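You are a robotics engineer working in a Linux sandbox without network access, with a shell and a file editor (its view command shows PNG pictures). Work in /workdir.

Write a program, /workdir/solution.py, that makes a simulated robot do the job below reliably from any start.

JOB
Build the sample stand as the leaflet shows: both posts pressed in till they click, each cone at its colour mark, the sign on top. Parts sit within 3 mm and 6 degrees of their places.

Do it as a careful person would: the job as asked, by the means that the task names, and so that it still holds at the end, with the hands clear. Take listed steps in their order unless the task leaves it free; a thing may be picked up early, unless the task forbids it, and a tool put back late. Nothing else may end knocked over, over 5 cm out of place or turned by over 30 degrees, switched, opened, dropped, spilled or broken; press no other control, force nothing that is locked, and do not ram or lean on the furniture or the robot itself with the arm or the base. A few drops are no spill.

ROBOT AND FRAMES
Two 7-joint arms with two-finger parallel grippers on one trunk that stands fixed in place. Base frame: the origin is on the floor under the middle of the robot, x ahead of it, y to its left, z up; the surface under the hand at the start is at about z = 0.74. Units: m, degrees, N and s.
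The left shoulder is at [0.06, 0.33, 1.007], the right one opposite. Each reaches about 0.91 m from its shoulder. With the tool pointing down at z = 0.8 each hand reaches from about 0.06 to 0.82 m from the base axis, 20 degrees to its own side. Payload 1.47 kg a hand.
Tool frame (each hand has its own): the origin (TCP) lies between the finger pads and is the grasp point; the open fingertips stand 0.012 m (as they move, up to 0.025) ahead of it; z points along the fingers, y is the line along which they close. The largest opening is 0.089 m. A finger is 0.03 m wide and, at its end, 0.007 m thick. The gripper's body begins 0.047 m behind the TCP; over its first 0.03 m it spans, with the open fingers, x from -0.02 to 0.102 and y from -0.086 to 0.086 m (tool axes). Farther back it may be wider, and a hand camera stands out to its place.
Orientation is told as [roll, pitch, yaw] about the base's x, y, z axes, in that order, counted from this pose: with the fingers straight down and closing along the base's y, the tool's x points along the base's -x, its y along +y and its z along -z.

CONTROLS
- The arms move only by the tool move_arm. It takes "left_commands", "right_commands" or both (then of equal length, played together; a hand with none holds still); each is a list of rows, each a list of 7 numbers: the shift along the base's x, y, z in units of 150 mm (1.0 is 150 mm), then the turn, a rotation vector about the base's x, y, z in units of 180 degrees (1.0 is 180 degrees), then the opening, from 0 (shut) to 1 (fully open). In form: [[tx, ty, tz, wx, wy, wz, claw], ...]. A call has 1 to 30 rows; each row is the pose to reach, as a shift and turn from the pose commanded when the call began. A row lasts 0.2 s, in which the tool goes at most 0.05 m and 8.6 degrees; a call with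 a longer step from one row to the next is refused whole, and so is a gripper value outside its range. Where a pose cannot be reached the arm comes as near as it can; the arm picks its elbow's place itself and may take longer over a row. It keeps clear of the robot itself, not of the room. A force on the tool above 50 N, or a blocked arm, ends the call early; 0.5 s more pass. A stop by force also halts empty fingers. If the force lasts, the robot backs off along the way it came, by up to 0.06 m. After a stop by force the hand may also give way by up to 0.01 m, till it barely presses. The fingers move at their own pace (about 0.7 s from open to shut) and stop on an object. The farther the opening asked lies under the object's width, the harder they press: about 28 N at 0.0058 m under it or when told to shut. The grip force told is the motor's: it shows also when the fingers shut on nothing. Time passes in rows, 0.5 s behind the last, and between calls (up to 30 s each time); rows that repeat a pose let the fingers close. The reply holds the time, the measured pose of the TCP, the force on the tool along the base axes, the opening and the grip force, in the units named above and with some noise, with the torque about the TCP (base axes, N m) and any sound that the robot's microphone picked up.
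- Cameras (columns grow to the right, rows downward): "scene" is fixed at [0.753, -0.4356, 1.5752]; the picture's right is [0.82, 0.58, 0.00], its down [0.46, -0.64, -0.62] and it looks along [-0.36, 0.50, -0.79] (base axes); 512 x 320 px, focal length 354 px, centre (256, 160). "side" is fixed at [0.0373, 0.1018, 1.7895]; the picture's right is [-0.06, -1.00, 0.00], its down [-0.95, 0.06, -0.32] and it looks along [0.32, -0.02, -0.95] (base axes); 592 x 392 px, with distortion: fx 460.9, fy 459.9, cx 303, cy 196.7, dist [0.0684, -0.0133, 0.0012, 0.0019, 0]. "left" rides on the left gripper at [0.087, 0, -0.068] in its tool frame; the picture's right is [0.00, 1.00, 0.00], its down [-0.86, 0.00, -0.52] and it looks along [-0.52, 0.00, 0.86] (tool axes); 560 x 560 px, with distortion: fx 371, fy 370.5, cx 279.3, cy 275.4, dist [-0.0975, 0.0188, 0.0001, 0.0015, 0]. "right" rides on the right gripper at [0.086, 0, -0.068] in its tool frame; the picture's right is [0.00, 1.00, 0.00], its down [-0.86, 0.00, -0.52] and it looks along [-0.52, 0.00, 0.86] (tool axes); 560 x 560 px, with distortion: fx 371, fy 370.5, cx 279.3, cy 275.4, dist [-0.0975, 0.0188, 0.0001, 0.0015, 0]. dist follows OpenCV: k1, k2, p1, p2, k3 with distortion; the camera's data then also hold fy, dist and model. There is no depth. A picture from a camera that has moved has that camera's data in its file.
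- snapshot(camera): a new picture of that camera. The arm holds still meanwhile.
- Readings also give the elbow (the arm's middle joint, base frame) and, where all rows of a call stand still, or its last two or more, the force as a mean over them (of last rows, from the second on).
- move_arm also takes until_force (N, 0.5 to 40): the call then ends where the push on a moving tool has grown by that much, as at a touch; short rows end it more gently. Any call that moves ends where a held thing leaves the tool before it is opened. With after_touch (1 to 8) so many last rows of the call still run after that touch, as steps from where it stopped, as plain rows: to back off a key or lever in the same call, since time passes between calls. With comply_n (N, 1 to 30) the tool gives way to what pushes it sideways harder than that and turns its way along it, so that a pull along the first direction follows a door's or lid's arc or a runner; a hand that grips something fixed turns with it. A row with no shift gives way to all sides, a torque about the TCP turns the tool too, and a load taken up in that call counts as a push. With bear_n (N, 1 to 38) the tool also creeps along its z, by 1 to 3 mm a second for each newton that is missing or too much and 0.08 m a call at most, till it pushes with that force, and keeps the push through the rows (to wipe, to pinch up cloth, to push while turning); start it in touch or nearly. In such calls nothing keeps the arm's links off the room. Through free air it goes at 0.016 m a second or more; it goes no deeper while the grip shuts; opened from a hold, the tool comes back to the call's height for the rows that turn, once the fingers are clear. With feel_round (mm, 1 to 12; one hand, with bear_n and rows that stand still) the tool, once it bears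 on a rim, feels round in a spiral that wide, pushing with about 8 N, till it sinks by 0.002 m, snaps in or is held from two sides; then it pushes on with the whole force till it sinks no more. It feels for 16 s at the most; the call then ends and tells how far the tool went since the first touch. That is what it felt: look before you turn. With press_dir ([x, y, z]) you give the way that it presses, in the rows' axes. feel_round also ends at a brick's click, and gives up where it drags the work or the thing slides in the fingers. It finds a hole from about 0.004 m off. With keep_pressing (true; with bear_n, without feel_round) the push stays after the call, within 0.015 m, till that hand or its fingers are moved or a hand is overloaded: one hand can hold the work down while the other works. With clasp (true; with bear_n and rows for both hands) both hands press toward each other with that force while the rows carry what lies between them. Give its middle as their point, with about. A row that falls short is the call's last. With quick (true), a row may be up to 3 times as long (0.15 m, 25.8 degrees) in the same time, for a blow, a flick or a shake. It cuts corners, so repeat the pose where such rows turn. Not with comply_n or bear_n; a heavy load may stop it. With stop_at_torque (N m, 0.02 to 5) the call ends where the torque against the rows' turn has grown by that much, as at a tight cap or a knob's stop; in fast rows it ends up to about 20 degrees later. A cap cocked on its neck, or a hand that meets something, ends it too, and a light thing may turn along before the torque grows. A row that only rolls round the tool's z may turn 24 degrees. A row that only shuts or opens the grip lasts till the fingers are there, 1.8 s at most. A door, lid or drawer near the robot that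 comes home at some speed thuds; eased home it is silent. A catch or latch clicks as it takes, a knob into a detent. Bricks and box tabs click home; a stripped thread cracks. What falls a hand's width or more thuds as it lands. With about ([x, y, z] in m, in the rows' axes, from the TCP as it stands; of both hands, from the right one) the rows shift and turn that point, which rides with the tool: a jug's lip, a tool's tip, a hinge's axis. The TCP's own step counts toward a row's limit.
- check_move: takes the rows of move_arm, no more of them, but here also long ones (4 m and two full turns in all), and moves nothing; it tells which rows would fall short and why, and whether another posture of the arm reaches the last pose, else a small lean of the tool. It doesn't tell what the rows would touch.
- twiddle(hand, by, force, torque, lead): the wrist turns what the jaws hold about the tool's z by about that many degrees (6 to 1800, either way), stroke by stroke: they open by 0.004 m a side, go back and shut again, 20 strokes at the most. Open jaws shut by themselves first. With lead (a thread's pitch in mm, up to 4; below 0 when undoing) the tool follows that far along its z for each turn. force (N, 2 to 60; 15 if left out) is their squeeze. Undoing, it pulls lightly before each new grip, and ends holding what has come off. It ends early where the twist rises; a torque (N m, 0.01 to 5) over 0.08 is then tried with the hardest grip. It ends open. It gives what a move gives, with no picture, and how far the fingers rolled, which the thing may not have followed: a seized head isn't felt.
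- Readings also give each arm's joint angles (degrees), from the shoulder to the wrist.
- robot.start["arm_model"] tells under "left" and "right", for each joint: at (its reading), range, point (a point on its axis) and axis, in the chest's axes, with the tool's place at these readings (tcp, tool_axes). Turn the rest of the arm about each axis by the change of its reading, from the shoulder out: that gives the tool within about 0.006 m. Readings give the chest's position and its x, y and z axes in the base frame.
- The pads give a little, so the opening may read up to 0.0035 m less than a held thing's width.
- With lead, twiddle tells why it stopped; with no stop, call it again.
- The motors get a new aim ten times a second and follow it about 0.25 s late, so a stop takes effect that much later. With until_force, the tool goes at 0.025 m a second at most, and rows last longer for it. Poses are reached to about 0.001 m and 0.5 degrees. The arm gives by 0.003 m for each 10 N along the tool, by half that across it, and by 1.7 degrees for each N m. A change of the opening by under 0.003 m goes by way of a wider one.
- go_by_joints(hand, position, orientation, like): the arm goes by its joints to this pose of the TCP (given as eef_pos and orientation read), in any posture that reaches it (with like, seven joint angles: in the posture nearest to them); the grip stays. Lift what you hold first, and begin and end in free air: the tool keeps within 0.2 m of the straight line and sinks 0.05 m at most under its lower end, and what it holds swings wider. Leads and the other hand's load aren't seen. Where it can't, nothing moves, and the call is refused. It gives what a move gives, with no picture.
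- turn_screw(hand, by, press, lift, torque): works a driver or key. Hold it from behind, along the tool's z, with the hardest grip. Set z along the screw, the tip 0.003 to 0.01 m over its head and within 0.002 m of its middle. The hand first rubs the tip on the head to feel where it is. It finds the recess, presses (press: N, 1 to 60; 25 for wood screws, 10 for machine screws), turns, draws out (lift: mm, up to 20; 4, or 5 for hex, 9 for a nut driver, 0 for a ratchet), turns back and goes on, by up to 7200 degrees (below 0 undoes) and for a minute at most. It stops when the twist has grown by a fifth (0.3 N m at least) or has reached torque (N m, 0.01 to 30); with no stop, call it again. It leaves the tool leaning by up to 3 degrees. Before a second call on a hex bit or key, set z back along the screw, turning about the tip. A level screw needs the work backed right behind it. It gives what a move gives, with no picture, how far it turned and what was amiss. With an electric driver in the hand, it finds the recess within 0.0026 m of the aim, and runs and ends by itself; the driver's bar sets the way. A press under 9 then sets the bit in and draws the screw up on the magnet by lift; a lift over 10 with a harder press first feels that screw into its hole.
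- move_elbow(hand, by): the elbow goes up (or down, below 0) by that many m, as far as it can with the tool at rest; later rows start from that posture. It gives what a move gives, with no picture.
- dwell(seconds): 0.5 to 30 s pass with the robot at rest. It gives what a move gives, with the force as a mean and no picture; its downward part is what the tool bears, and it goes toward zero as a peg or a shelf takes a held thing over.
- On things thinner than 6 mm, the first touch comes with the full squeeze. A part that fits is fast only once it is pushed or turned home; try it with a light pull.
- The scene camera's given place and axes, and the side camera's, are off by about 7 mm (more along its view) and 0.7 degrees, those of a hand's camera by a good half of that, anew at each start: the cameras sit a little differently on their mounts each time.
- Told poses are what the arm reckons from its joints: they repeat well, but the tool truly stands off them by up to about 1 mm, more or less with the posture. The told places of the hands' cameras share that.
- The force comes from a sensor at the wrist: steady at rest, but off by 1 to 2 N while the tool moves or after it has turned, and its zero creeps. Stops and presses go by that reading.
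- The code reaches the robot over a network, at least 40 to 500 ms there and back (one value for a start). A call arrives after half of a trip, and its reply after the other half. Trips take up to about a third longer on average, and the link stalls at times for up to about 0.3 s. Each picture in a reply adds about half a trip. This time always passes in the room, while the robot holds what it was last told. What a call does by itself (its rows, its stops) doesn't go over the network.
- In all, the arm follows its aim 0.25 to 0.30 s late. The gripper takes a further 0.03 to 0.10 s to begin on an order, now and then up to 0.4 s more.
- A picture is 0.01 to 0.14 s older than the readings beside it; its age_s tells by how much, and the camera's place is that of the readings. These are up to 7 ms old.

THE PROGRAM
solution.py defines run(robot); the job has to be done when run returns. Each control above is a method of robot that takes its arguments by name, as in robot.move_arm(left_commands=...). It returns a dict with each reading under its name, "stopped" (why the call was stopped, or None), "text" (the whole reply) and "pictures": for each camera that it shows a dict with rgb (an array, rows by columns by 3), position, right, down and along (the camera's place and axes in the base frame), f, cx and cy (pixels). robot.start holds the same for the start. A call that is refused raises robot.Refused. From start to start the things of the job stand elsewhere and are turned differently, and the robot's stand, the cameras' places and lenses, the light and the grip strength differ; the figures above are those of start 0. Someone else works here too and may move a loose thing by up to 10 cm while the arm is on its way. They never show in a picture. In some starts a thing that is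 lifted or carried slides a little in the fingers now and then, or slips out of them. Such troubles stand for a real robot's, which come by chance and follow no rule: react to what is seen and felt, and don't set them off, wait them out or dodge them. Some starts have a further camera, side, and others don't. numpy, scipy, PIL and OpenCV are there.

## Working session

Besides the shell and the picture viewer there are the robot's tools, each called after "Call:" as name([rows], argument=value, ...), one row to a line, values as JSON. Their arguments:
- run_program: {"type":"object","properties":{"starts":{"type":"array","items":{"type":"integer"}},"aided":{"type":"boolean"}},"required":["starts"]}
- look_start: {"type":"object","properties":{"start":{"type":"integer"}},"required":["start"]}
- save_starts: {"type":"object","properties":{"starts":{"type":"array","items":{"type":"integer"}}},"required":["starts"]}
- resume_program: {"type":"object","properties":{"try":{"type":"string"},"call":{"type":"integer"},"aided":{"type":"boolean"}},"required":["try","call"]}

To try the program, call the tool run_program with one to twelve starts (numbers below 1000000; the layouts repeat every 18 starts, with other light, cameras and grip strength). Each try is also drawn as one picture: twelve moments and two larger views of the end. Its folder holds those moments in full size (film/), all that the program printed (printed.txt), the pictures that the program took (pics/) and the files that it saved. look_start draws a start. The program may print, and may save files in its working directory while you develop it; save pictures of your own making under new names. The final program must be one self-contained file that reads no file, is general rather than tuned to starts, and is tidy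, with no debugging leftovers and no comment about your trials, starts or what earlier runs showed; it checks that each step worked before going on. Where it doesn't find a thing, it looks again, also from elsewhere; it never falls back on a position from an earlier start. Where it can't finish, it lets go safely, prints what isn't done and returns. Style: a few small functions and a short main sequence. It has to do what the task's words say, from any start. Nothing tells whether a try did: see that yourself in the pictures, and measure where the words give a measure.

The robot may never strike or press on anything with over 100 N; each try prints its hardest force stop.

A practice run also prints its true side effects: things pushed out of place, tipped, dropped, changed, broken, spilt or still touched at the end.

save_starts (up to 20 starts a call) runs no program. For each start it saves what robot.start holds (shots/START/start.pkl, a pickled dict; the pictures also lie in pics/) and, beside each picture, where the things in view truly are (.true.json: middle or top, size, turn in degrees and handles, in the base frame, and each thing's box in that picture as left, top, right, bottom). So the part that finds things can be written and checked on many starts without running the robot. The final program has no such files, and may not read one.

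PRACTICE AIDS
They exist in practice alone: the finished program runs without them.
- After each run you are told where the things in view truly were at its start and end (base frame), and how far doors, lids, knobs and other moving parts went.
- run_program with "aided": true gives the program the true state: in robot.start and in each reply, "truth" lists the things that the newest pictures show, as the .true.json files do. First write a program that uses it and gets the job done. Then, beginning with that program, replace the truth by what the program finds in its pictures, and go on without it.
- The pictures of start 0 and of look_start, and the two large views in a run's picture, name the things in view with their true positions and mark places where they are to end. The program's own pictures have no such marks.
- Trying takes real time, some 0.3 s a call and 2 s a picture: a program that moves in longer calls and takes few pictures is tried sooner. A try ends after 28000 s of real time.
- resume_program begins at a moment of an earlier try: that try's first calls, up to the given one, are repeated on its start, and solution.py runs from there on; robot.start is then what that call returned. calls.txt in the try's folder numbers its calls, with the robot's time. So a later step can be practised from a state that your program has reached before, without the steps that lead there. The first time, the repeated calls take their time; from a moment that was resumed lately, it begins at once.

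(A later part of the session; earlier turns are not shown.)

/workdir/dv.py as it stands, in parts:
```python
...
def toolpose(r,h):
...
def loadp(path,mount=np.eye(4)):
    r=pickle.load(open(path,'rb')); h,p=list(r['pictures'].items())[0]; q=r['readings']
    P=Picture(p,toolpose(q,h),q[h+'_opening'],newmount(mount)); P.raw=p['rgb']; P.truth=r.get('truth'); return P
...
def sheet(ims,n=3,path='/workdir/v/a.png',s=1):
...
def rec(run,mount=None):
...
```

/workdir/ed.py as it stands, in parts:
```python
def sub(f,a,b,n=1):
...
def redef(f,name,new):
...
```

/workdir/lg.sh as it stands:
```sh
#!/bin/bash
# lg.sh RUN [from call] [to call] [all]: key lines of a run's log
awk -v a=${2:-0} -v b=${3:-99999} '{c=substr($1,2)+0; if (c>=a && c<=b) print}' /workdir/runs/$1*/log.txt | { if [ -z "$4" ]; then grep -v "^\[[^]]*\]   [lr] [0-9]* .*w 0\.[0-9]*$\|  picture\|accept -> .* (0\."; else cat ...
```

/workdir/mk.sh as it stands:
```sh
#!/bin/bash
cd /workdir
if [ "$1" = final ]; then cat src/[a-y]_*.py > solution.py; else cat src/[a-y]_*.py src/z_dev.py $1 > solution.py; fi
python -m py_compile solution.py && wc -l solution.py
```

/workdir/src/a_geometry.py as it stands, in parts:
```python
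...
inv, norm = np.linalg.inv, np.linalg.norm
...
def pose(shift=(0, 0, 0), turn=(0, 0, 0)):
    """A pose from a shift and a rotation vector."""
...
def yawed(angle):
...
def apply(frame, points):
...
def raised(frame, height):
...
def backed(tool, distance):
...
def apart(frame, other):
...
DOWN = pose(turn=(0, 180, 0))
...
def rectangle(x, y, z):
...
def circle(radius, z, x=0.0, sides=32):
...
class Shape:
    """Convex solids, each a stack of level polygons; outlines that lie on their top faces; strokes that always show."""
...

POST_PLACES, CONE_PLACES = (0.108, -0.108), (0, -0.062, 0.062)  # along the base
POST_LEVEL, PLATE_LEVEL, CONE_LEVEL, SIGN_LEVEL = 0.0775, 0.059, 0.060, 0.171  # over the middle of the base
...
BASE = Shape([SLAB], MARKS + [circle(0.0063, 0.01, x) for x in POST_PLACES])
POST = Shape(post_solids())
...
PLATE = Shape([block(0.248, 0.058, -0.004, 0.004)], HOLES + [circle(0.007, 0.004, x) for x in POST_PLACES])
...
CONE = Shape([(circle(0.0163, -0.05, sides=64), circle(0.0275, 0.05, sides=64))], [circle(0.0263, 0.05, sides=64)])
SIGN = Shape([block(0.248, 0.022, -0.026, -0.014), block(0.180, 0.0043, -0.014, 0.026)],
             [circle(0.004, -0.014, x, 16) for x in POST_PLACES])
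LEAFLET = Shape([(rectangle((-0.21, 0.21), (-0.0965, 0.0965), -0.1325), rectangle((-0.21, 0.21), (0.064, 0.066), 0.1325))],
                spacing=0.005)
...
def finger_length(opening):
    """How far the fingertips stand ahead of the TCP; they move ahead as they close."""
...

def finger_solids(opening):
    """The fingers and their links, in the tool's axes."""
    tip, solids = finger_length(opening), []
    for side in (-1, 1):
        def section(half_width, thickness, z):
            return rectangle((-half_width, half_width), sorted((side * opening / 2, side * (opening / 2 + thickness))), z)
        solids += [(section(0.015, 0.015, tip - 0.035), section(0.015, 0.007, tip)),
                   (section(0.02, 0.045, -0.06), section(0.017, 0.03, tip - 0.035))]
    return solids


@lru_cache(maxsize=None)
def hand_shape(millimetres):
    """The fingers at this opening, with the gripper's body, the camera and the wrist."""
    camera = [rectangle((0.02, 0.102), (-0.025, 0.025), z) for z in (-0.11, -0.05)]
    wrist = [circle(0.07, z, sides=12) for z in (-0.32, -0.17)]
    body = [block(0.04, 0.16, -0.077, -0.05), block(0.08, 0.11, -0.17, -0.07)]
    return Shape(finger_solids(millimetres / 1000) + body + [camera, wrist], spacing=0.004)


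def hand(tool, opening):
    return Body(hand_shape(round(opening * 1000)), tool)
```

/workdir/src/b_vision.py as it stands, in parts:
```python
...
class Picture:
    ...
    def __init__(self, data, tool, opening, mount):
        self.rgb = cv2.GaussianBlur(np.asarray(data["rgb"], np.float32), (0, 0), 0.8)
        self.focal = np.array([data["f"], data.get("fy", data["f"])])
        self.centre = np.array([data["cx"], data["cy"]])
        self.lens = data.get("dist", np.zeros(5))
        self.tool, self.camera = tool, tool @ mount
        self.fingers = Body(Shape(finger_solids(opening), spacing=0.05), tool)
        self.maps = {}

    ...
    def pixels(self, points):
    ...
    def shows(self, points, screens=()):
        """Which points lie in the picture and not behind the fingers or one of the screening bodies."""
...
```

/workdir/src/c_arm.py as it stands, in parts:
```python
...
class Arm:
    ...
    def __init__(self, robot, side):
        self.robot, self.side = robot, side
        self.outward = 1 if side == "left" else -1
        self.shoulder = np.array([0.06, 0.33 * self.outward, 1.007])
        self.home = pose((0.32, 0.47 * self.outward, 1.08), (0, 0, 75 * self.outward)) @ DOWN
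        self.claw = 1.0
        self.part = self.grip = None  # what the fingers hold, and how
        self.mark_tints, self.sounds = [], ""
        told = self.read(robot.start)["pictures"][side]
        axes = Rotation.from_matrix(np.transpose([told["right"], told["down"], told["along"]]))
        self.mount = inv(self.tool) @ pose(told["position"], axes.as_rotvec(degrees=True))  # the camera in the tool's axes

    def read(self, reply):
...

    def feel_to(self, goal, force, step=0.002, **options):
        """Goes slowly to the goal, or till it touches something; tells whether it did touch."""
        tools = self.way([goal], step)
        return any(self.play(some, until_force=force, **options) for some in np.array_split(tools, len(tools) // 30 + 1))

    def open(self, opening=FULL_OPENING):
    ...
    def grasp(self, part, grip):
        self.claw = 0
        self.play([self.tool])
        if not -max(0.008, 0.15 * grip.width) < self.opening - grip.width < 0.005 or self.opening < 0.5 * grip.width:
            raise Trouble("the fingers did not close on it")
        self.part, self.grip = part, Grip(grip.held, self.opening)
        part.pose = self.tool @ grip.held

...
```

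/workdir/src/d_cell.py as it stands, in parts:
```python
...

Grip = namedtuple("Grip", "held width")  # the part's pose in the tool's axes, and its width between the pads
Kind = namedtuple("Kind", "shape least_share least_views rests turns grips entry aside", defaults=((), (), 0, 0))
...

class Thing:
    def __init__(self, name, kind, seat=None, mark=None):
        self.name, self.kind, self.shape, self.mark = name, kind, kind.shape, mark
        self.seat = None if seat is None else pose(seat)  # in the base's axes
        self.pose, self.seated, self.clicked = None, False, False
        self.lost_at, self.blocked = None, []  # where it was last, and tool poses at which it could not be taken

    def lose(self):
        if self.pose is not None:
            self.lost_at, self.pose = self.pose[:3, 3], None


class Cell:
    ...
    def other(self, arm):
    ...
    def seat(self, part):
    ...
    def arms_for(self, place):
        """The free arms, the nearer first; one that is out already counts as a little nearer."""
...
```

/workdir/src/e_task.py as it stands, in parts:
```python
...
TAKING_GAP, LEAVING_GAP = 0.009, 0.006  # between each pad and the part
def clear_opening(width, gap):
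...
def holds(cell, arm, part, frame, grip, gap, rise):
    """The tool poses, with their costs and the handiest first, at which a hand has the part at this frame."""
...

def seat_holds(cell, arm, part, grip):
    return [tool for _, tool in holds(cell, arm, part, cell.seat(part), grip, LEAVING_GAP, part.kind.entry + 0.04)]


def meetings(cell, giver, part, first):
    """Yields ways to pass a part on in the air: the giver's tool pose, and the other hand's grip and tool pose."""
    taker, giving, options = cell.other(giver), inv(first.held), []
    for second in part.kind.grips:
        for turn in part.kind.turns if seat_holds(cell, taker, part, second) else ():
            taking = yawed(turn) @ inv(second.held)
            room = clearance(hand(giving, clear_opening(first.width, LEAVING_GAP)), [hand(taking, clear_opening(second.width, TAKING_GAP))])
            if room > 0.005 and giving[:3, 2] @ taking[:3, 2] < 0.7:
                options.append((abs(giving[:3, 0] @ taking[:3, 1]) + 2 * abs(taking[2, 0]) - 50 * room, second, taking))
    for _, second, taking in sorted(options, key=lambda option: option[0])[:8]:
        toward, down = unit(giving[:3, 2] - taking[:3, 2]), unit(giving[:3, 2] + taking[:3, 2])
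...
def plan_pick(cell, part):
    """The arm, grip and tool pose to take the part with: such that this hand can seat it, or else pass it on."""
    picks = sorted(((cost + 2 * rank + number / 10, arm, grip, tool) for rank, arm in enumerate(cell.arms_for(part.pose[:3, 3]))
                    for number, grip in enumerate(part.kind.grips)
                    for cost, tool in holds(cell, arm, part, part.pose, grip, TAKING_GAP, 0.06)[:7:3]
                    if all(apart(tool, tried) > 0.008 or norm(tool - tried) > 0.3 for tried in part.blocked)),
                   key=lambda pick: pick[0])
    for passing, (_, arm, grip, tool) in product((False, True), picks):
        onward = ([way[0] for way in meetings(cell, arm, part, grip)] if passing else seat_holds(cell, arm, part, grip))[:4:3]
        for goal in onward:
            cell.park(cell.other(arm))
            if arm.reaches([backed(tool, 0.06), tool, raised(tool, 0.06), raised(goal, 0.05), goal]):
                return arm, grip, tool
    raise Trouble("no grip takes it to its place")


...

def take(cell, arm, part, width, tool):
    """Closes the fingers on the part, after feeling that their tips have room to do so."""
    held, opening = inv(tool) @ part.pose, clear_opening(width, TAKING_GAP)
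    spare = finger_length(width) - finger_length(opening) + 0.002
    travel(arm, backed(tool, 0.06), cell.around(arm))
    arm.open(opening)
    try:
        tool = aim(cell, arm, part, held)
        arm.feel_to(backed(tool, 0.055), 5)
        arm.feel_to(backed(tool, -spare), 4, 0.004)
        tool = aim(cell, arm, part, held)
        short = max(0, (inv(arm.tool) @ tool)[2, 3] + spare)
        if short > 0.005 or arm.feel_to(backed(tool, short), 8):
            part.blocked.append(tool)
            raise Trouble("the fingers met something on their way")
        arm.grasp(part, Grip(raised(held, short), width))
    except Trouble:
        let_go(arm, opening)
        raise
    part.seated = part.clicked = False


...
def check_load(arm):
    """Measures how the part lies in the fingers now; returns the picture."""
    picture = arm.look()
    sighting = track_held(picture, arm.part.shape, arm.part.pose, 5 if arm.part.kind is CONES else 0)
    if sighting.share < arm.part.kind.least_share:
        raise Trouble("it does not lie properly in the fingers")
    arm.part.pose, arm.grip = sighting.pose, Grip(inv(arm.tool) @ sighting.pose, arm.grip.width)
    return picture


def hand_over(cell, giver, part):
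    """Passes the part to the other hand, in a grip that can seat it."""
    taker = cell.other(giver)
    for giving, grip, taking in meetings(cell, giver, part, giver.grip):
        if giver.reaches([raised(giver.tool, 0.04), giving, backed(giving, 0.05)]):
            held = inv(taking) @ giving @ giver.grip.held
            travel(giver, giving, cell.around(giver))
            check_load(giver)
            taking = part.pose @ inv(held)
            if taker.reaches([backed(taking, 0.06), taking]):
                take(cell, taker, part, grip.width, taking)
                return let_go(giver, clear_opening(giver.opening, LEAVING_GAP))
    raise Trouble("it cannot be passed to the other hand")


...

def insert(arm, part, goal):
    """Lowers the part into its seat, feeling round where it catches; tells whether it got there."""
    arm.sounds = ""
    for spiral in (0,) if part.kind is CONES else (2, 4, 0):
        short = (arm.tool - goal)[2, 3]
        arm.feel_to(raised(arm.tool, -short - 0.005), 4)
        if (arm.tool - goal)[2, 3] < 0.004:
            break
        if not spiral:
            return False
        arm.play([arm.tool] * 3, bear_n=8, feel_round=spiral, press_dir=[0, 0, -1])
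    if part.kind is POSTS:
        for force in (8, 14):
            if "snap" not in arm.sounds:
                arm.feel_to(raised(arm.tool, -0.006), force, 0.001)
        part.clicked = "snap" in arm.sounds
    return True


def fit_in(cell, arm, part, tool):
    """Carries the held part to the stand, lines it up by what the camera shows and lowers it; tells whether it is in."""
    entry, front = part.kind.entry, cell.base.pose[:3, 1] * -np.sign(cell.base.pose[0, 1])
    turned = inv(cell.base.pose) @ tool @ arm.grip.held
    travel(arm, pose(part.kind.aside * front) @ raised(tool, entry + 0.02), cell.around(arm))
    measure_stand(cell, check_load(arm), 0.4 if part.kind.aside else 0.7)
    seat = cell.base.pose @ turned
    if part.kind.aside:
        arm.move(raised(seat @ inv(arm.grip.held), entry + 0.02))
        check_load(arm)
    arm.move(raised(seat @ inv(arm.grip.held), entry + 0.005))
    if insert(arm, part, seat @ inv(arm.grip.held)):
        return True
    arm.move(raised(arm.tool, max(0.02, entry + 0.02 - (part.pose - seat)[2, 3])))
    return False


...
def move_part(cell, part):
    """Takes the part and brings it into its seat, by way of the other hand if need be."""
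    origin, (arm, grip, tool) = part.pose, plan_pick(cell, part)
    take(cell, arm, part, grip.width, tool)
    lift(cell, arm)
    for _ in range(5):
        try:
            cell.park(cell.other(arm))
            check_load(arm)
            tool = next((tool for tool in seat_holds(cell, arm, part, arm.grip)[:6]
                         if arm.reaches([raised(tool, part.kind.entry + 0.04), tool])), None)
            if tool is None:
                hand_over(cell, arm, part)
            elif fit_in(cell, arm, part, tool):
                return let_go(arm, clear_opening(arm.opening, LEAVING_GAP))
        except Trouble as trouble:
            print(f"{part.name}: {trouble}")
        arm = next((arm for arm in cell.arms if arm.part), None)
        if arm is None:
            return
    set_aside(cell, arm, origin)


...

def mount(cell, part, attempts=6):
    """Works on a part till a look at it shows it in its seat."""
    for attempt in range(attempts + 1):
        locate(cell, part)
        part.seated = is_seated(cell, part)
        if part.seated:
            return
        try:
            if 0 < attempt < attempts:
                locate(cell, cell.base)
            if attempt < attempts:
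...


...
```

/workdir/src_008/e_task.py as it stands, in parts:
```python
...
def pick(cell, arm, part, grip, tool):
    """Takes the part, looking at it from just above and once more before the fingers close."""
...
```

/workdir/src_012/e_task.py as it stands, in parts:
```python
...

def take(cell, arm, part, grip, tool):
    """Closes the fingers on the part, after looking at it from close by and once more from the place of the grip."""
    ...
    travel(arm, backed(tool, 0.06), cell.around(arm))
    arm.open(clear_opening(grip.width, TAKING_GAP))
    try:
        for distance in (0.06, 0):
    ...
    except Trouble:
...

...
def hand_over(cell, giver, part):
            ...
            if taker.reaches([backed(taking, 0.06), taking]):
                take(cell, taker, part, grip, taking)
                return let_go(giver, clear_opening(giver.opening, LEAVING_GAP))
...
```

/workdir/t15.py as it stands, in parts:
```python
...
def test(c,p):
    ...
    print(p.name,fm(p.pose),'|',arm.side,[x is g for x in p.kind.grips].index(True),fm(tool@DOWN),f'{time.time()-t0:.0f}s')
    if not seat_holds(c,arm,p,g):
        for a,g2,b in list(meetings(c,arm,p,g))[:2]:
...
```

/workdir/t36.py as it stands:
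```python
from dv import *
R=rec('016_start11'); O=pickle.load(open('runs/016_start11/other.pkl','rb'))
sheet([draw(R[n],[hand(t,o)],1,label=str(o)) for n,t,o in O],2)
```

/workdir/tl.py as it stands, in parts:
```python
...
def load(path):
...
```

View /workdir/v/a.png

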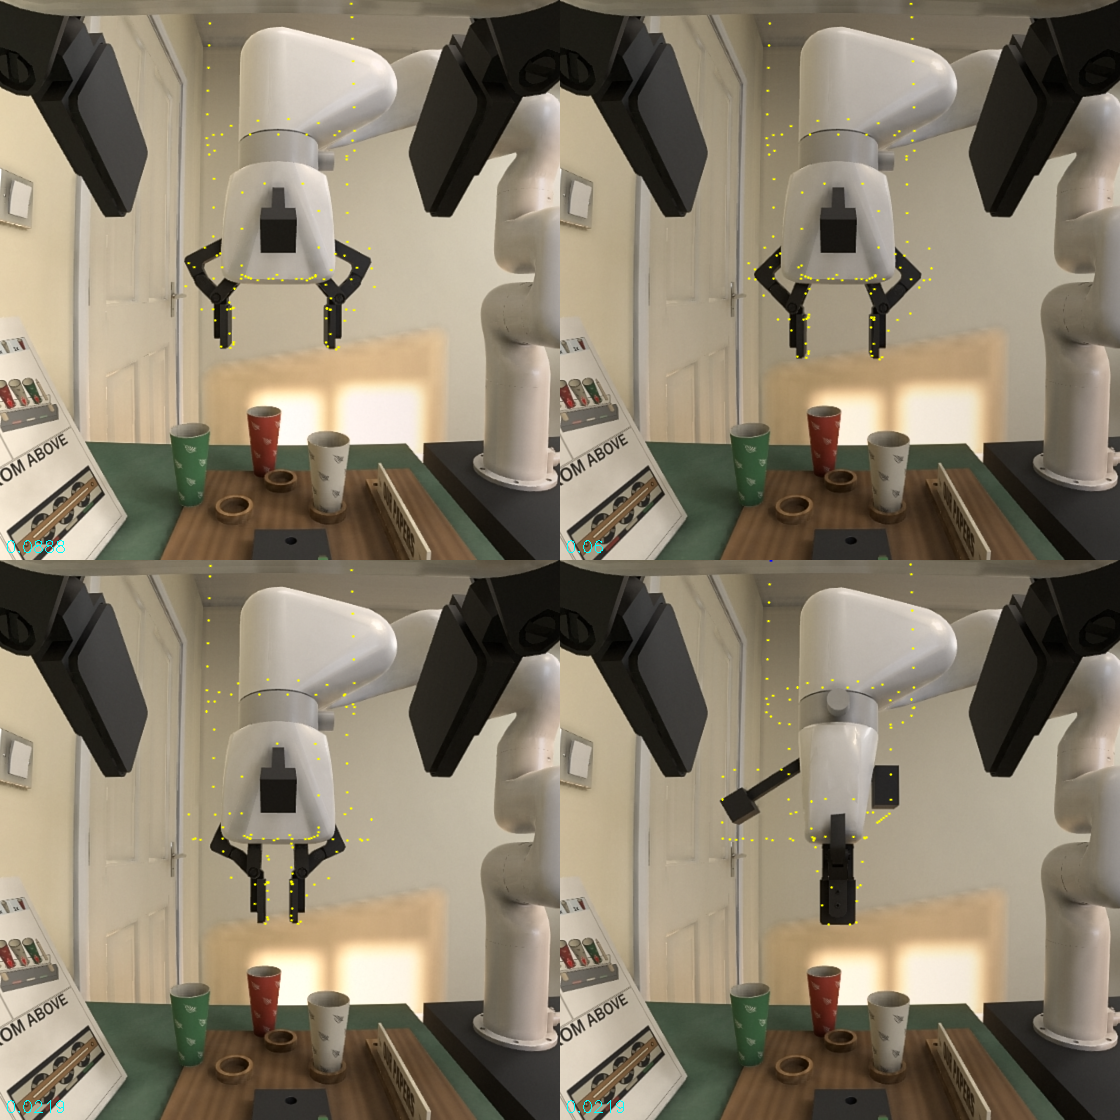

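```bash
cd /workdir && cat > t37.py <<'EOF'
from dv import *
R=rec('016_start11'); O=pickle.load(open('runs/016_start11/other.pkl','rb'))
ims=[]
for k,(n,t,o) in enumerate(O):
    P=R[n]; u,z=np.meshgrid(np.arange(-0.12,0.12,0.0005),np.arange(-0.22,0.04,0.0005))
    pts=np.stack([0*u,u,z] if k<3 else [u,0*u,z],-1); px=P.pixels(apply(t,pts.reshape(-1,3))).reshape(*u.shape,2).astype(np.float32)
    im=cv2.remap(np.ascontiguousarray(P.raw[...,::-1]),px,None,cv2.INTER_CUBIC)
    for v in range(-120,121,20): cv2.line(im,(2*(v+120),0),(2*(v+120),600),(0,200,0),1); cv2.putText(im,str(v),(2*(v+120)-8,515),0,0.35,(0,0,200))
    for v in range(-220,41,20): cv2.line(im,(0,2*(v+220)),(600,2*(v+220)),(0,200,0),1); cv2.putText(im,str(v),(2,2*(v+220)),0,0.35,(0,0,200))
    ims.append(im)
sheet(ims,2)
M=[]
for f in sorted(glob.glob('shots/*/start.pkl')):
    r=pickle.load(open(f,'rb'))
    for h in ('left','right'): M.append(apply(inv(toolpose(r,h)),np.array(r['pictures'][h]['position'])))
M=np.array(M); print(len(M),M.min(0).round(3),M.max(0).round(3))
r=pickle.load(open('shots/11/start.pkl','rb')); print(apply(inv(toolpose(r,'right')),np.array(r['pictures']['right']['position'])))
EOF
python t37.py
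```

```text
36 [ 0.085 -0.001 -0.069] [ 0.088  0.001 -0.067]
[ 0.08678258 -0.0012     -0.06735157]
```

View /workdir/v/a.png

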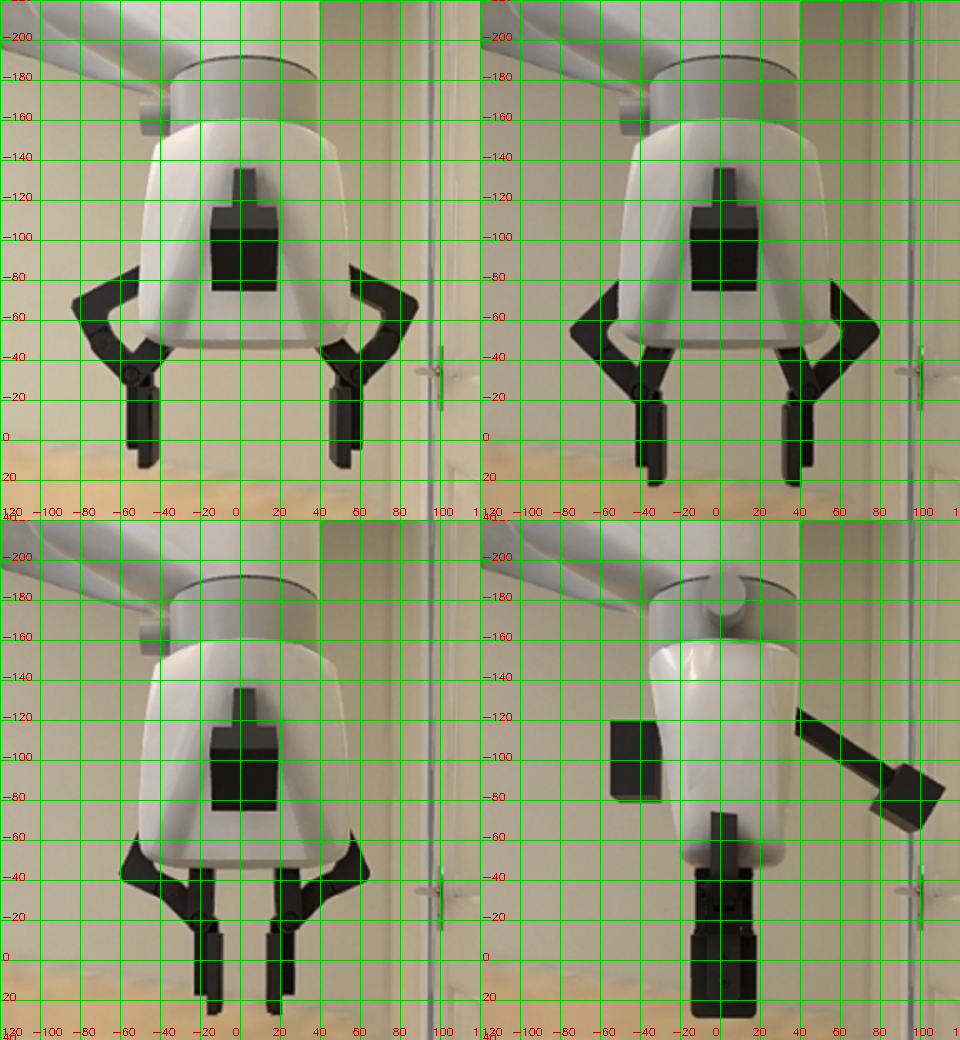

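```bash
cd /workdir && cp -r src src_014 && cat > e1.py <<'EOF'
from ed import *
redef('a','finger_solids','''
def finger_solids(opening):
    """The fingers and their links, in the tool's axes."""
    tip, knuckle = finger_length(opening), -0.034 - 0.38 * opening
    finger = (tip - 0.04, 0.015), (tip - 0.009, 0.0135), (tip, 0.007)  # where along it a finger is how thick
    links = (knuckle - 0.02, 0.056 - opening / 2), (knuckle, 0.056 - 0.13 * opening), (tip - 0.036, 0.02)
    return [[rectangle((-0.015, 0.015), sorted((side * opening / 2, side * (opening / 2 + thickness))), z) for z, thickness in profile]
            for side in (-1, 1) for profile in (finger, links)]
''')
redef('a','hand_shape','''
def hand_shape(millimetres):
    """The fingers at this opening, with the gripper's body, the camera and the wrist."""
    body = [rectangle(x, (-0.053, 0.053), z) for x, z in (((-0.04, 0.04), -0.19), ((-0.021, 0.031), -0.047))]
    fittings = [[rectangle(x, (-0.02, 0.02), z) for z in levels]
                for x, levels in (((0.02, 0.11), (-0.12, -0.06)), ((-0.058, 0), (-0.12, -0.078)))]
    wrist = [circle(0.07, z, sides=12) for z in (-0.32, -0.185)]
    return Shape(finger_solids(millimetres / 1000) + [body, *fittings, wrist], spacing=0.004)
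''')
sub('a','(0.108, -0.108), (0, -0.062, 0.062)','(0.108, -0.108), (-0.062, 0, 0.062)')
EOF
python e1.py; cat > t36.py <<'EOF'
from dv import *
R=rec('016_start11'); O=pickle.load(open('runs/016_start11/other.pkl','rb'))
ims=[]
for n,t,o in O:
    P=R[n]; im=np.ascontiguousarray(P.raw[...,::-1]); u,v=np.meshgrid(np.arange(4,556,2),np.arange(4,556,2))
    d=cv2.undistortPoints(np.float32(np.c_[u.ravel(),v.ravel()])[:,None],np.array([[P.focal[0],0,P.centre[0]],[0,P.focal[1],P.centre[1]],[0,0,1]]),np.array(P.lens))[:,0]
    pts=apply(P.camera,np.c_[d,np.ones(len(d))]*0.8); hid=~P.shows(pts,[hand(t,o)]); m=cv2.resize(np.uint8(hid.reshape(u.shape)),(552,552),interpolation=0)
    c,_=cv2.findContours(m,cv2.RETR_LIST,1); cv2.drawContours(im,c,-1,(0,255,255),1,offset=(3,3)); ims.append(im[::-1,::-1])
sheet(ims,2,s=0.8)
EOF
python t36.py; W=260 ./lg.sh 013_start6 0 999 | sed -n '/== hole plate/,/== cone/p' | grep -v "track -> \(CONE\|SIGN\|POST\)" | head -70
```

```text
[80] mount =========== hole plate
[82] track -> BASE (0.5377,0.0192,0.7608) yaw-89.7 share 0.85 views 0.9
[82] track -> PLATE (0.3913,0.1590,0.7675) yaw90.2 share 0.78 views 1.0
[82] is_seated -> False [-140.4 -145.8  -52.3]
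[83] plan_pick -> left grip 0 (0.3913,0.1710,0.7775) yaw90.2
[86] track -> PLATE (0.3909,0.1608,0.7680) tilt0.1 yaw90.2 share 0.97 views 0.8
[89] track -> PLATE (0.3906,0.1609,0.7681) tilt0.1 yaw90.3 share 0.83 views 0.8
[93] track_held -> PLATE (0.3900,0.1607,0.8082) tilt0.1 yaw90.3 share 0.88 views 0.8 moved(tool) [-0.2 -0.  -0.1] [ 0.  -0.1 -0.1]
[96] track_held -> PLATE (0.4029,0.0193,0.9436) tilt0.1 yaw90.1 share 0.86 views 0.8 moved(tool) [-0.1 -0.   0. ] [0. 0. 0.]
[96] track -> BASE_WITH_POSTS (0.5372,0.0205,0.7611) yaw-89.7 share 0.81 views 0.4
[96] measure_stand -> (0.5372,0.0205,0.7611) yaw-89.7
[98] track_held -> PLATE (0.5372,0.0205,0.9438) tilt0.1 yaw90.2 share 0.88 views 0.8 moved(tool) [ 0.1  0.  -0. ] [-0. -0. -0.]
[99] insert goal (0.5371,0.0323,0.8302) tilt0.1 yaw90.3 off [  0.2  -0.3 109.4] [ 0.1  -0.12  0.35]
[100]   l 29 uf4 [0.5375, 0.0323, 0.9187] [-0.1, 0.5, 90.6] F [-0.2, 0.0, -0.5] w 0.0579 STOP 13 (left hand): the force on the tool changed
[101]   l 3 {'bear_n': 8, 'feel_round': 2} [0.5368, 0.0342, 0.8979] [0.5, 4.4, 90.0] F [-0.1, 0.3, 0.1] w 0.0576 the left tool went since the first touch: [-0.0011, 0.0017, -0.0163] STOP 3 (left hand): it sank and bears again, or is held from two sides; the co
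[102]   l 19 uf4 [0.5369, 0.0342, 0.8981] [0.5, 4.4, 90.0] F [-0.2, 0.5, 0.3] w 0.0576 STOP 3 (left hand): the force on the tool changed 
[103]   l 3 {'bear_n': 8, 'feel_round': 4} [0.5358, 0.0344, 0.8937] [0.2, 4.7, 90.4] F [-0.8, -0.5, 7.2] w 0.0576 the left tool went since the first touch: [-0.0011, 0.0003, -0.0041]
[104]   l 18 uf4 [0.5356, 0.0345, 0.8938] [0.3, 4.8, 90.4] F [-0.8, 0.4, 0.6] w 0.0576 STOP 3 (left hand): the force on the tool changed 
[104] insert -> False off [-1.5  2.2 63.6] [-4.7   0.26  0.13]
[106] track_held -> PLATE (0.5355,0.0231,0.9468) tilt11.1 yaw89.4 share 0.87 views 0.8 moved(tool) [-0.6 -0.  -3. ] [-0.1  6.4 -0.1]
[106] hand_over 
[106] hand_over TROUBLE it cannot be passed to the other hand
[107] track_held -> PLATE (0.5355,0.0231,0.9468) tilt11.1 yaw89.4 share 0.87 views 0.8 moved(tool) [ 0. -0. -0.] [-0.1  0.   0. ]
[107] hand_over 
[107] hand_over TROUBLE it cannot be passed to the other hand
[108] track_held -> PLATE (0.5355,0.0231,0.9468) tilt11.1 yaw89.4 share 0.86 views 0.8 moved(tool) [ 0. -0.  0.] [-0. -0.  0.]
[108] hand_over 
[108] hand_over TROUBLE it cannot be passed to the other hand
[109] track_held -> PLATE (0.5355,0.0231,0.9468) tilt11.1 yaw89.4 share 0.87 views 0.8 moved(tool) [-0. -0. -0.] [-0.  0.  0.]
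[109] hand_over 
[109] hand_over TROUBLE it cannot be passed to the other hand
[111]   l 22 uf3 [0.3914, 0.1698, 0.7765] [-0.5, -6.5, 90.2] F [0.1, 0.3, 0.3] w 0.0576 STOP 15 (left hand): the force on the tool changed
[116] track -> BASE (0.5362,0.0194,0.7609) yaw-89.5 share 0.83 views 0.9
[116] track -> PLATE (0.3916,0.1579,0.7680) tilt0.3 yaw90.4 share 0.79 views 1.0
[116] is_seated -> False [-139.6 -143.4  -51.9]
[118] track -> PLATE (0.3905,0.1575,0.7679) yaw90.4 share 0.90 views 0.9
[118] track -> BASE (0.5340,0.0197,0.7606) yaw-89.4 share 0.86 views 0.9
[119] plan_pick -> left grip 0 (0.3904,0.1695,0.7779) yaw90.4
[122] track -> PLATE (0.3912,0.1593,0.7679) tilt0.1 yaw90.5 share 0.96 views 0.8
[125] track -> PLATE (0.3908,0.1597,0.7674) yaw90.4 share 0.83 views 0.8
[129] track_held -> PLATE (0.3907,0.1599,0.8074) tilt0.1 yaw90.3 share 0.88 views 0.8 moved(tool) [ 0.5 -0.1  0.1] [ 0.1  0.  -0.2]
[132] track_held -> PLATE (0.3986,0.0179,0.9438) tilt0.1 yaw90.8 share 0.86 views 0.8 moved(tool) [-0.3 -0.   0.1] [ 0.  0. -0.]
[132] track -> BASE_WITH_POSTS (0.5349,0.0209,0.7609) yaw-89.3 share 0.83 views 0.4
[132] measure_stand -> (0.5349,0.0209,0.7609) yaw-89.3
[134] track_held -> PLATE (0.5356,0.0205,0.9434) tilt0.3 yaw90.6 share 0.87 views 0.8 moved(tool) [ 0.3  0.  -0.1] [ 0.1 -0.  -0. ]
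[135] insert goal (0.5348,0.0335,0.8304) tilt0.2 yaw90.5 off [ -0.3   0.5 109.4] [ 0.1   0.38 -0.07]
[137]   l 29 uf4 [0.535, 0.0343, 0.8323] [0.6, 0.1, 90.4] F [-0.2, -0.5, 0.7] w 0.0579 STOP 28 (left hand): the force on the tool changed
[137] insert -> True off [0.2 0.8 1.9] [-0.1   0.38 -0.07]
[142] track -> PLATE (0.5355,0.0204,0.8218) tilt0.4 yaw90.6 share 0.79 views 0.9
[142] is_seated -> True [0.6 0.5 1.9]
[142] mount =========== cone 1
```

View /workdir/v/a.png

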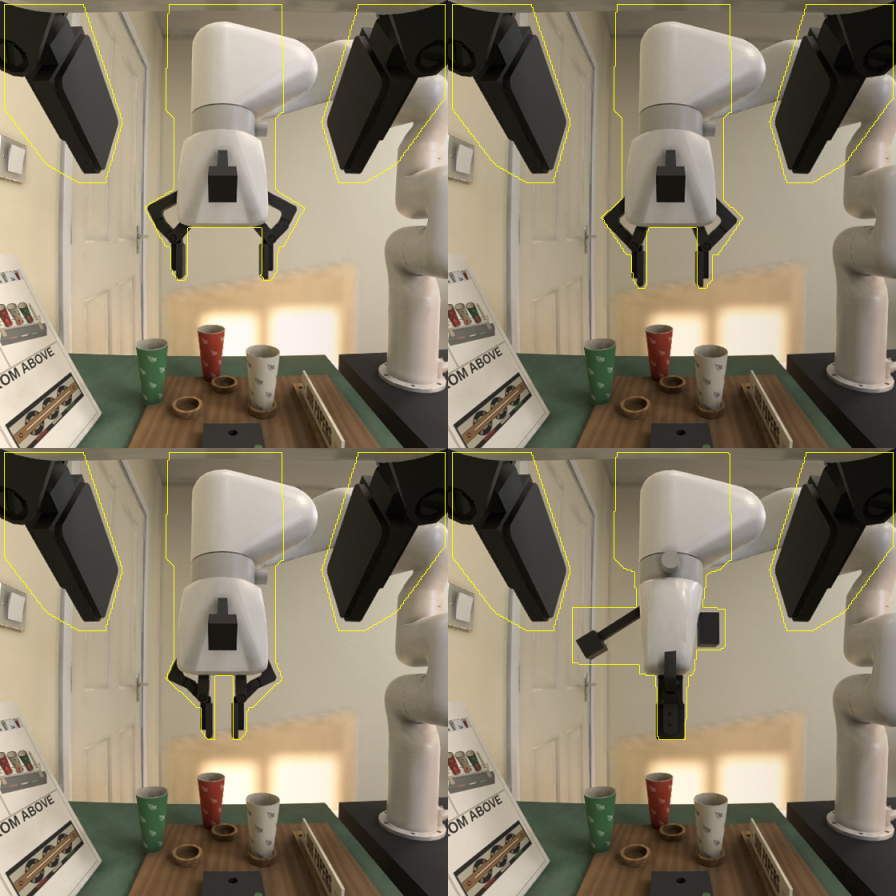

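```bash
cd /workdir && cat > e2.py <<'EOF'
from ed import *
import re
s=open('src/d_cell.py').read()
a=s.index('Grip = namedtuple'); b=s.index('class Thing:')
s=s[:a]+'''Grip = namedtuple("Grip", "held width seats")  # the part's pose in the tool's axes; whether the grip serves to seat it
Kind = namedtuple("Kind", "shape least_share least_views rests turns grips entry aside", defaults=((), (), 0, 0))
# rests: how it stands, and how it may lie; turns: those that leave it the same
# entry: how far over its seat it engages; aside: how far off it is held for the camera to see the stand


def grip(width, point, lean=0, depth=0.0, spin=0, roll=0, seats=True):
    """A grip across a part's y axis, rolled about its x axis, at a point that lies so deep ahead of the TCP."""
    tool = pose(point, (roll, 0, 0)) @ pose(turn=(0, lean, 0)) @ DOWN @ yawed(spin)
    return Grip(inv(backed(tool, depth)), width, seats)


def pickups(width, point, depth, leans=(0, 20, -20), square=0, roll=0):
    """Grips for a part that has fallen; a hand that leans from the square direction stays higher."""
    return [grip(width, point, square + lean, depth + abs(lean) / 3600, spin, roll, False) for lean in leans for spin in (0, 180)]


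def resting(height, yaws=(0,), turn=(0, 0, 0)):
    return [yawed(yaw) @ pose((0, 0, height), turn) for yaw in yaws]


ROUND, ENDWISE, LEANS = range(0, 360, 15), (0, 180), (0, 20, -20)
BASES = Kind(BASE, 0.6, 0.6, [resting(0.01, range(0, 360, 8))])
LEAFLETS = Kind(LEAFLET, 0.6, 0.3, [resting(0.1305, range(-120, -59, 4))])
POSTS = Kind(POST, 0.42, 1.1, [resting(0.0855), resting(0.009, range(0, 360, 8), (0, 93, 0))], ROUND,
             [grip(0.013, (0, 0, height), lean) for height in (0.0495, 0.068) for lean in LEANS]
             + [way for width, height, depth in ((0.013, -0.003, 0.019), (0.022, -0.045, 0.017), (0.013, 0.019, 0.0195), (0.022, -0.068, 0.017))
                for way in pickups(width, (0, 0, height), depth, square=93)], 0.014)
PLATES = Kind(PLATE, 0.65, 1.1, [resting(0.014, range(0, 180, 6)), resting(0.029, range(0, 360, 6), (70, 0, 0))], ENDWISE,
              [grip(0.058, (along, 0, 0), lean, depth) for along in (0.012, 0.05, -0.05) for lean in LEANS for depth in (0.010, 0.019)]
              + pickups(0.058, (0.1, 0, 0), 0.019, (0, 20, 40)) + pickups(0.008, (0.031, 0.026, 0), 0, roll=-90), 0.104, 0.135)
CONES = Kind(CONE, 0.5, 1.1, [resting(0.05), resting(0.0217, range(0, 360, 12), (0, 83.6, 0)) + resting(0.05, turn=(0, 180, 0))], ROUND,
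             [grip(0.054, (0, 0, 0.045), lean) for lean in LEANS]
             + [way for width, height in ((0.044, -0.012), (0.039, -0.035), (0.049, 0.012))
                for way in pickups(width, (0, 0, height), 0.0135, (*LEANS, 35), square=84)]
             + pickups(0.038, (0, 0, -0.035), 0, (20, 40), square=180), 0.053)
SIGNS = Kind(SIGN, 0.5, 1.1, [resting(0.028, range(0, 180, 6)), resting(0.009, range(0, 360, 6), (96, 0, 0))], ENDWISE,
             [grip(0.0043, (-0.038, 0, 0.017 + abs(lean) / 8000), lean) for lean in LEANS]
             + pickups(0.022, (0.111, 0, -0.02), 0.02, (0, 20, 40))
             + [way for roll in (90, -90) for way in pickups(0.012, (0.111, 0, -0.02), 0.019, (0, 20, 40), roll=roll)], 0.014, 0.08)


'''+s[b:]
open('src/d_cell.py','w').write(s)
sub('d','# where it was last, and tool poses at which it could not be taken','# where it was last; where the fingertips met something on their way to it')
sub('c','self.part, self.grip = part, Grip(grip.held, self.opening)','self.part, self.grip = part, grip._replace(width=self.opening)')
redef('e','seat_holds','''
def seat_holds(cell, arm, part, grip):
    options = holds(cell, arm, part, cell.seat(part), grip, LEAVING_GAP, part.kind.entry + 0.04) if grip.seats else []
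    return [tool for _, tool in options]


def tips(tool, width):
    return apply(tool, [(0, side * (width / 2 + TAKING_GAP), 0.02) for side in (-1, 1)])


def setbacks(part, grip, tool):
    """How often the fingers have met something at about the places where they would go now."""
    return sum(norm(tips(tool, grip.width)[:, None] - met, axis=2).min(1).max() < 0.016 for met in part.blocked)
''')
sub('e','''    picks = sorted(((cost + 2 * rank + number / 10, arm, grip, tool) for rank, arm in enumerate(cell.arms_for(part.pose[:3, 3]))
                    for number, grip in enumerate(part.kind.grips)
                    for cost, tool in holds(cell, arm, part, part.pose, grip, TAKING_GAP, 0.06)[:7:3]
                    if all(apart(tool, tried) > 0.008 or norm(tool - tried) > 0.3 for tried in part.blocked)),
                   key=lambda pick: pick[0])
    for passing, (_, arm, grip, tool) in product((False, True), picks):
        onward''','''    picks = [((setbacks(part, grip, tool), passing, cost + 2 * rank + number / 20), arm, grip, tool)
             for rank, arm in enumerate(cell.arms_for(part.pose[:3, 3])) for number, grip in enumerate(part.kind.grips)
             for cost, tool in holds(cell, arm, part, part.pose, grip, TAKING_GAP, 0.06)[:7:3] for passing in (False, True)]
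    for (_, passing, _), arm, grip, tool in sorted(picks, key=lambda pick: pick[0]):
        onward''')
sub('e','def take(cell, arm, part, width, tool):','def take(cell, arm, part, grip, tool):')
sub('e','clear_opening(width, TAKING_GAP)\n    spare = finger_length(width)','clear_opening(grip.width, TAKING_GAP)\n    spare = finger_length(grip.width)')
sub('e','part.blocked.append(tool)','part.blocked.append(tips(tool, grip.width))')
sub('e','arm.grasp(part, Grip(raised(held, short), width))','arm.grasp(part, grip._replace(held=raised(held, short)))')
sub('e','part.seated = part.clicked = False','part.seated, part.clicked, part.blocked = False, False, []')
sub('e','Grip(inv(arm.tool) @ sighting.pose, arm.grip.width)','arm.grip._replace(held=inv(arm.tool) @ sighting.pose)')
sub('e','take(cell, taker, part, grip.width, taking)','take(cell, taker, part, grip, taking)')
sub('e','take(cell, arm, part, grip.width, tool)','take(cell, arm, part, grip, tool)')
redef('e','insert','''
def insert(arm, part, goal):
    """Lowers the part into its seat, trying a little to each side where it catches; tells whether it got there."""
    start, arm.sounds = arm.tool, ""
    for tried, shift in enumerate([np.zeros(3), *circle(0.002, 0, sides=6)]):
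        line = pose(shift) @ start
        if tried:
            arm.feel_to(raised(line, (arm.tool - line)[2, 3] + 0.005), 8)
        arm.feel_to(raised(line, (goal - line)[2, 3] - 0.005), 4)
        if (arm.tool - goal)[2, 3] < 0.004:
            return True
    return False


def press_home(arm):
    """Presses a post down till it is heard to click."""
    for force in (8, 14):
        if "snap" not in arm.sounds:
            arm.feel_to(raised(arm.tool, -0.006), force, 0.001)
    arm.part.clicked = "snap" in arm.sounds
''')
sub('e','''    if insert(arm, part, seat @ inv(arm.grip.held)):
        return True''','''    if insert(arm, part, seat @ inv(arm.grip.held)):
        if part.kind is POSTS:
            press_home(arm)
        return True''')
sub('c','''    def feel_to(self, goal, force, step=0.002, **options):''','''    def feel_to(self, goal, force, step=0.002):''')
sub('c','until_force=force, **options)','until_force=force)')
sub('e','attempts=6','attempts=9')
EOF
python e2.py && ./mk.sh && cat t15.py | head -50
```

```text
1208 solution.py
from dv import *
class FR:
    Refused=RuntimeError
    def __init__(s,n): s.start=pickle.load(open(f'shots/{n}/start.pkl','rb'))
def setup(run):
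    R=rec(run); P=R[max(R)]; c=Cell(FR(0))
    for a in c.arms: a.tool=a.home; a.reaches=lambda w: True
    for t in [c.base,c.leaflet,*c.parts]:
        for n,T,s in P.r['known']:
            if n==t.name: t.pose,t.seated=T,s
    return c
def test(c,p):
    t0=time.time()
    try: arm,g,tool=plan_pick(c,p)
    except Trouble as e: print(p.name,e); return
    print(p.name,fm(p.pose),'|',arm.side,[x is g for x in p.kind.grips].index(True),fm(tool@DOWN),f'{time.time()-t0:.0f}s')
    if not seat_holds(c,arm,p,g):
        for a,g2,b in list(meetings(c,arm,p,g))[:2]:
            print('   ',fm(a@DOWN),int(arm.angles(a)[2]),[x is g2 for x in p.kind.grips].index(True),fm(b@DOWN),int(c.other(arm).angles(b)[2]),round(clearance(hand(a,g.width),[hand(b,g2.width+.024)]),3))
if __name__=='__main__':
    c=setup('009_start3')
    for p in c.cones+[c.sign]: test(c,p)
    c.sign.pose=pose((0.31,-0.096,0.761),(0,0,100))@pose(turn=(100,0,0)); test(c,c.sign)
    c=setup('009_start0'); p=c.posts[0]; p.pose=pose((0.4,-0.023,0.7805),(0,0,-105))@pose(turn=(0,99,0)); test(c,p); test(c,c.cones[1])
```

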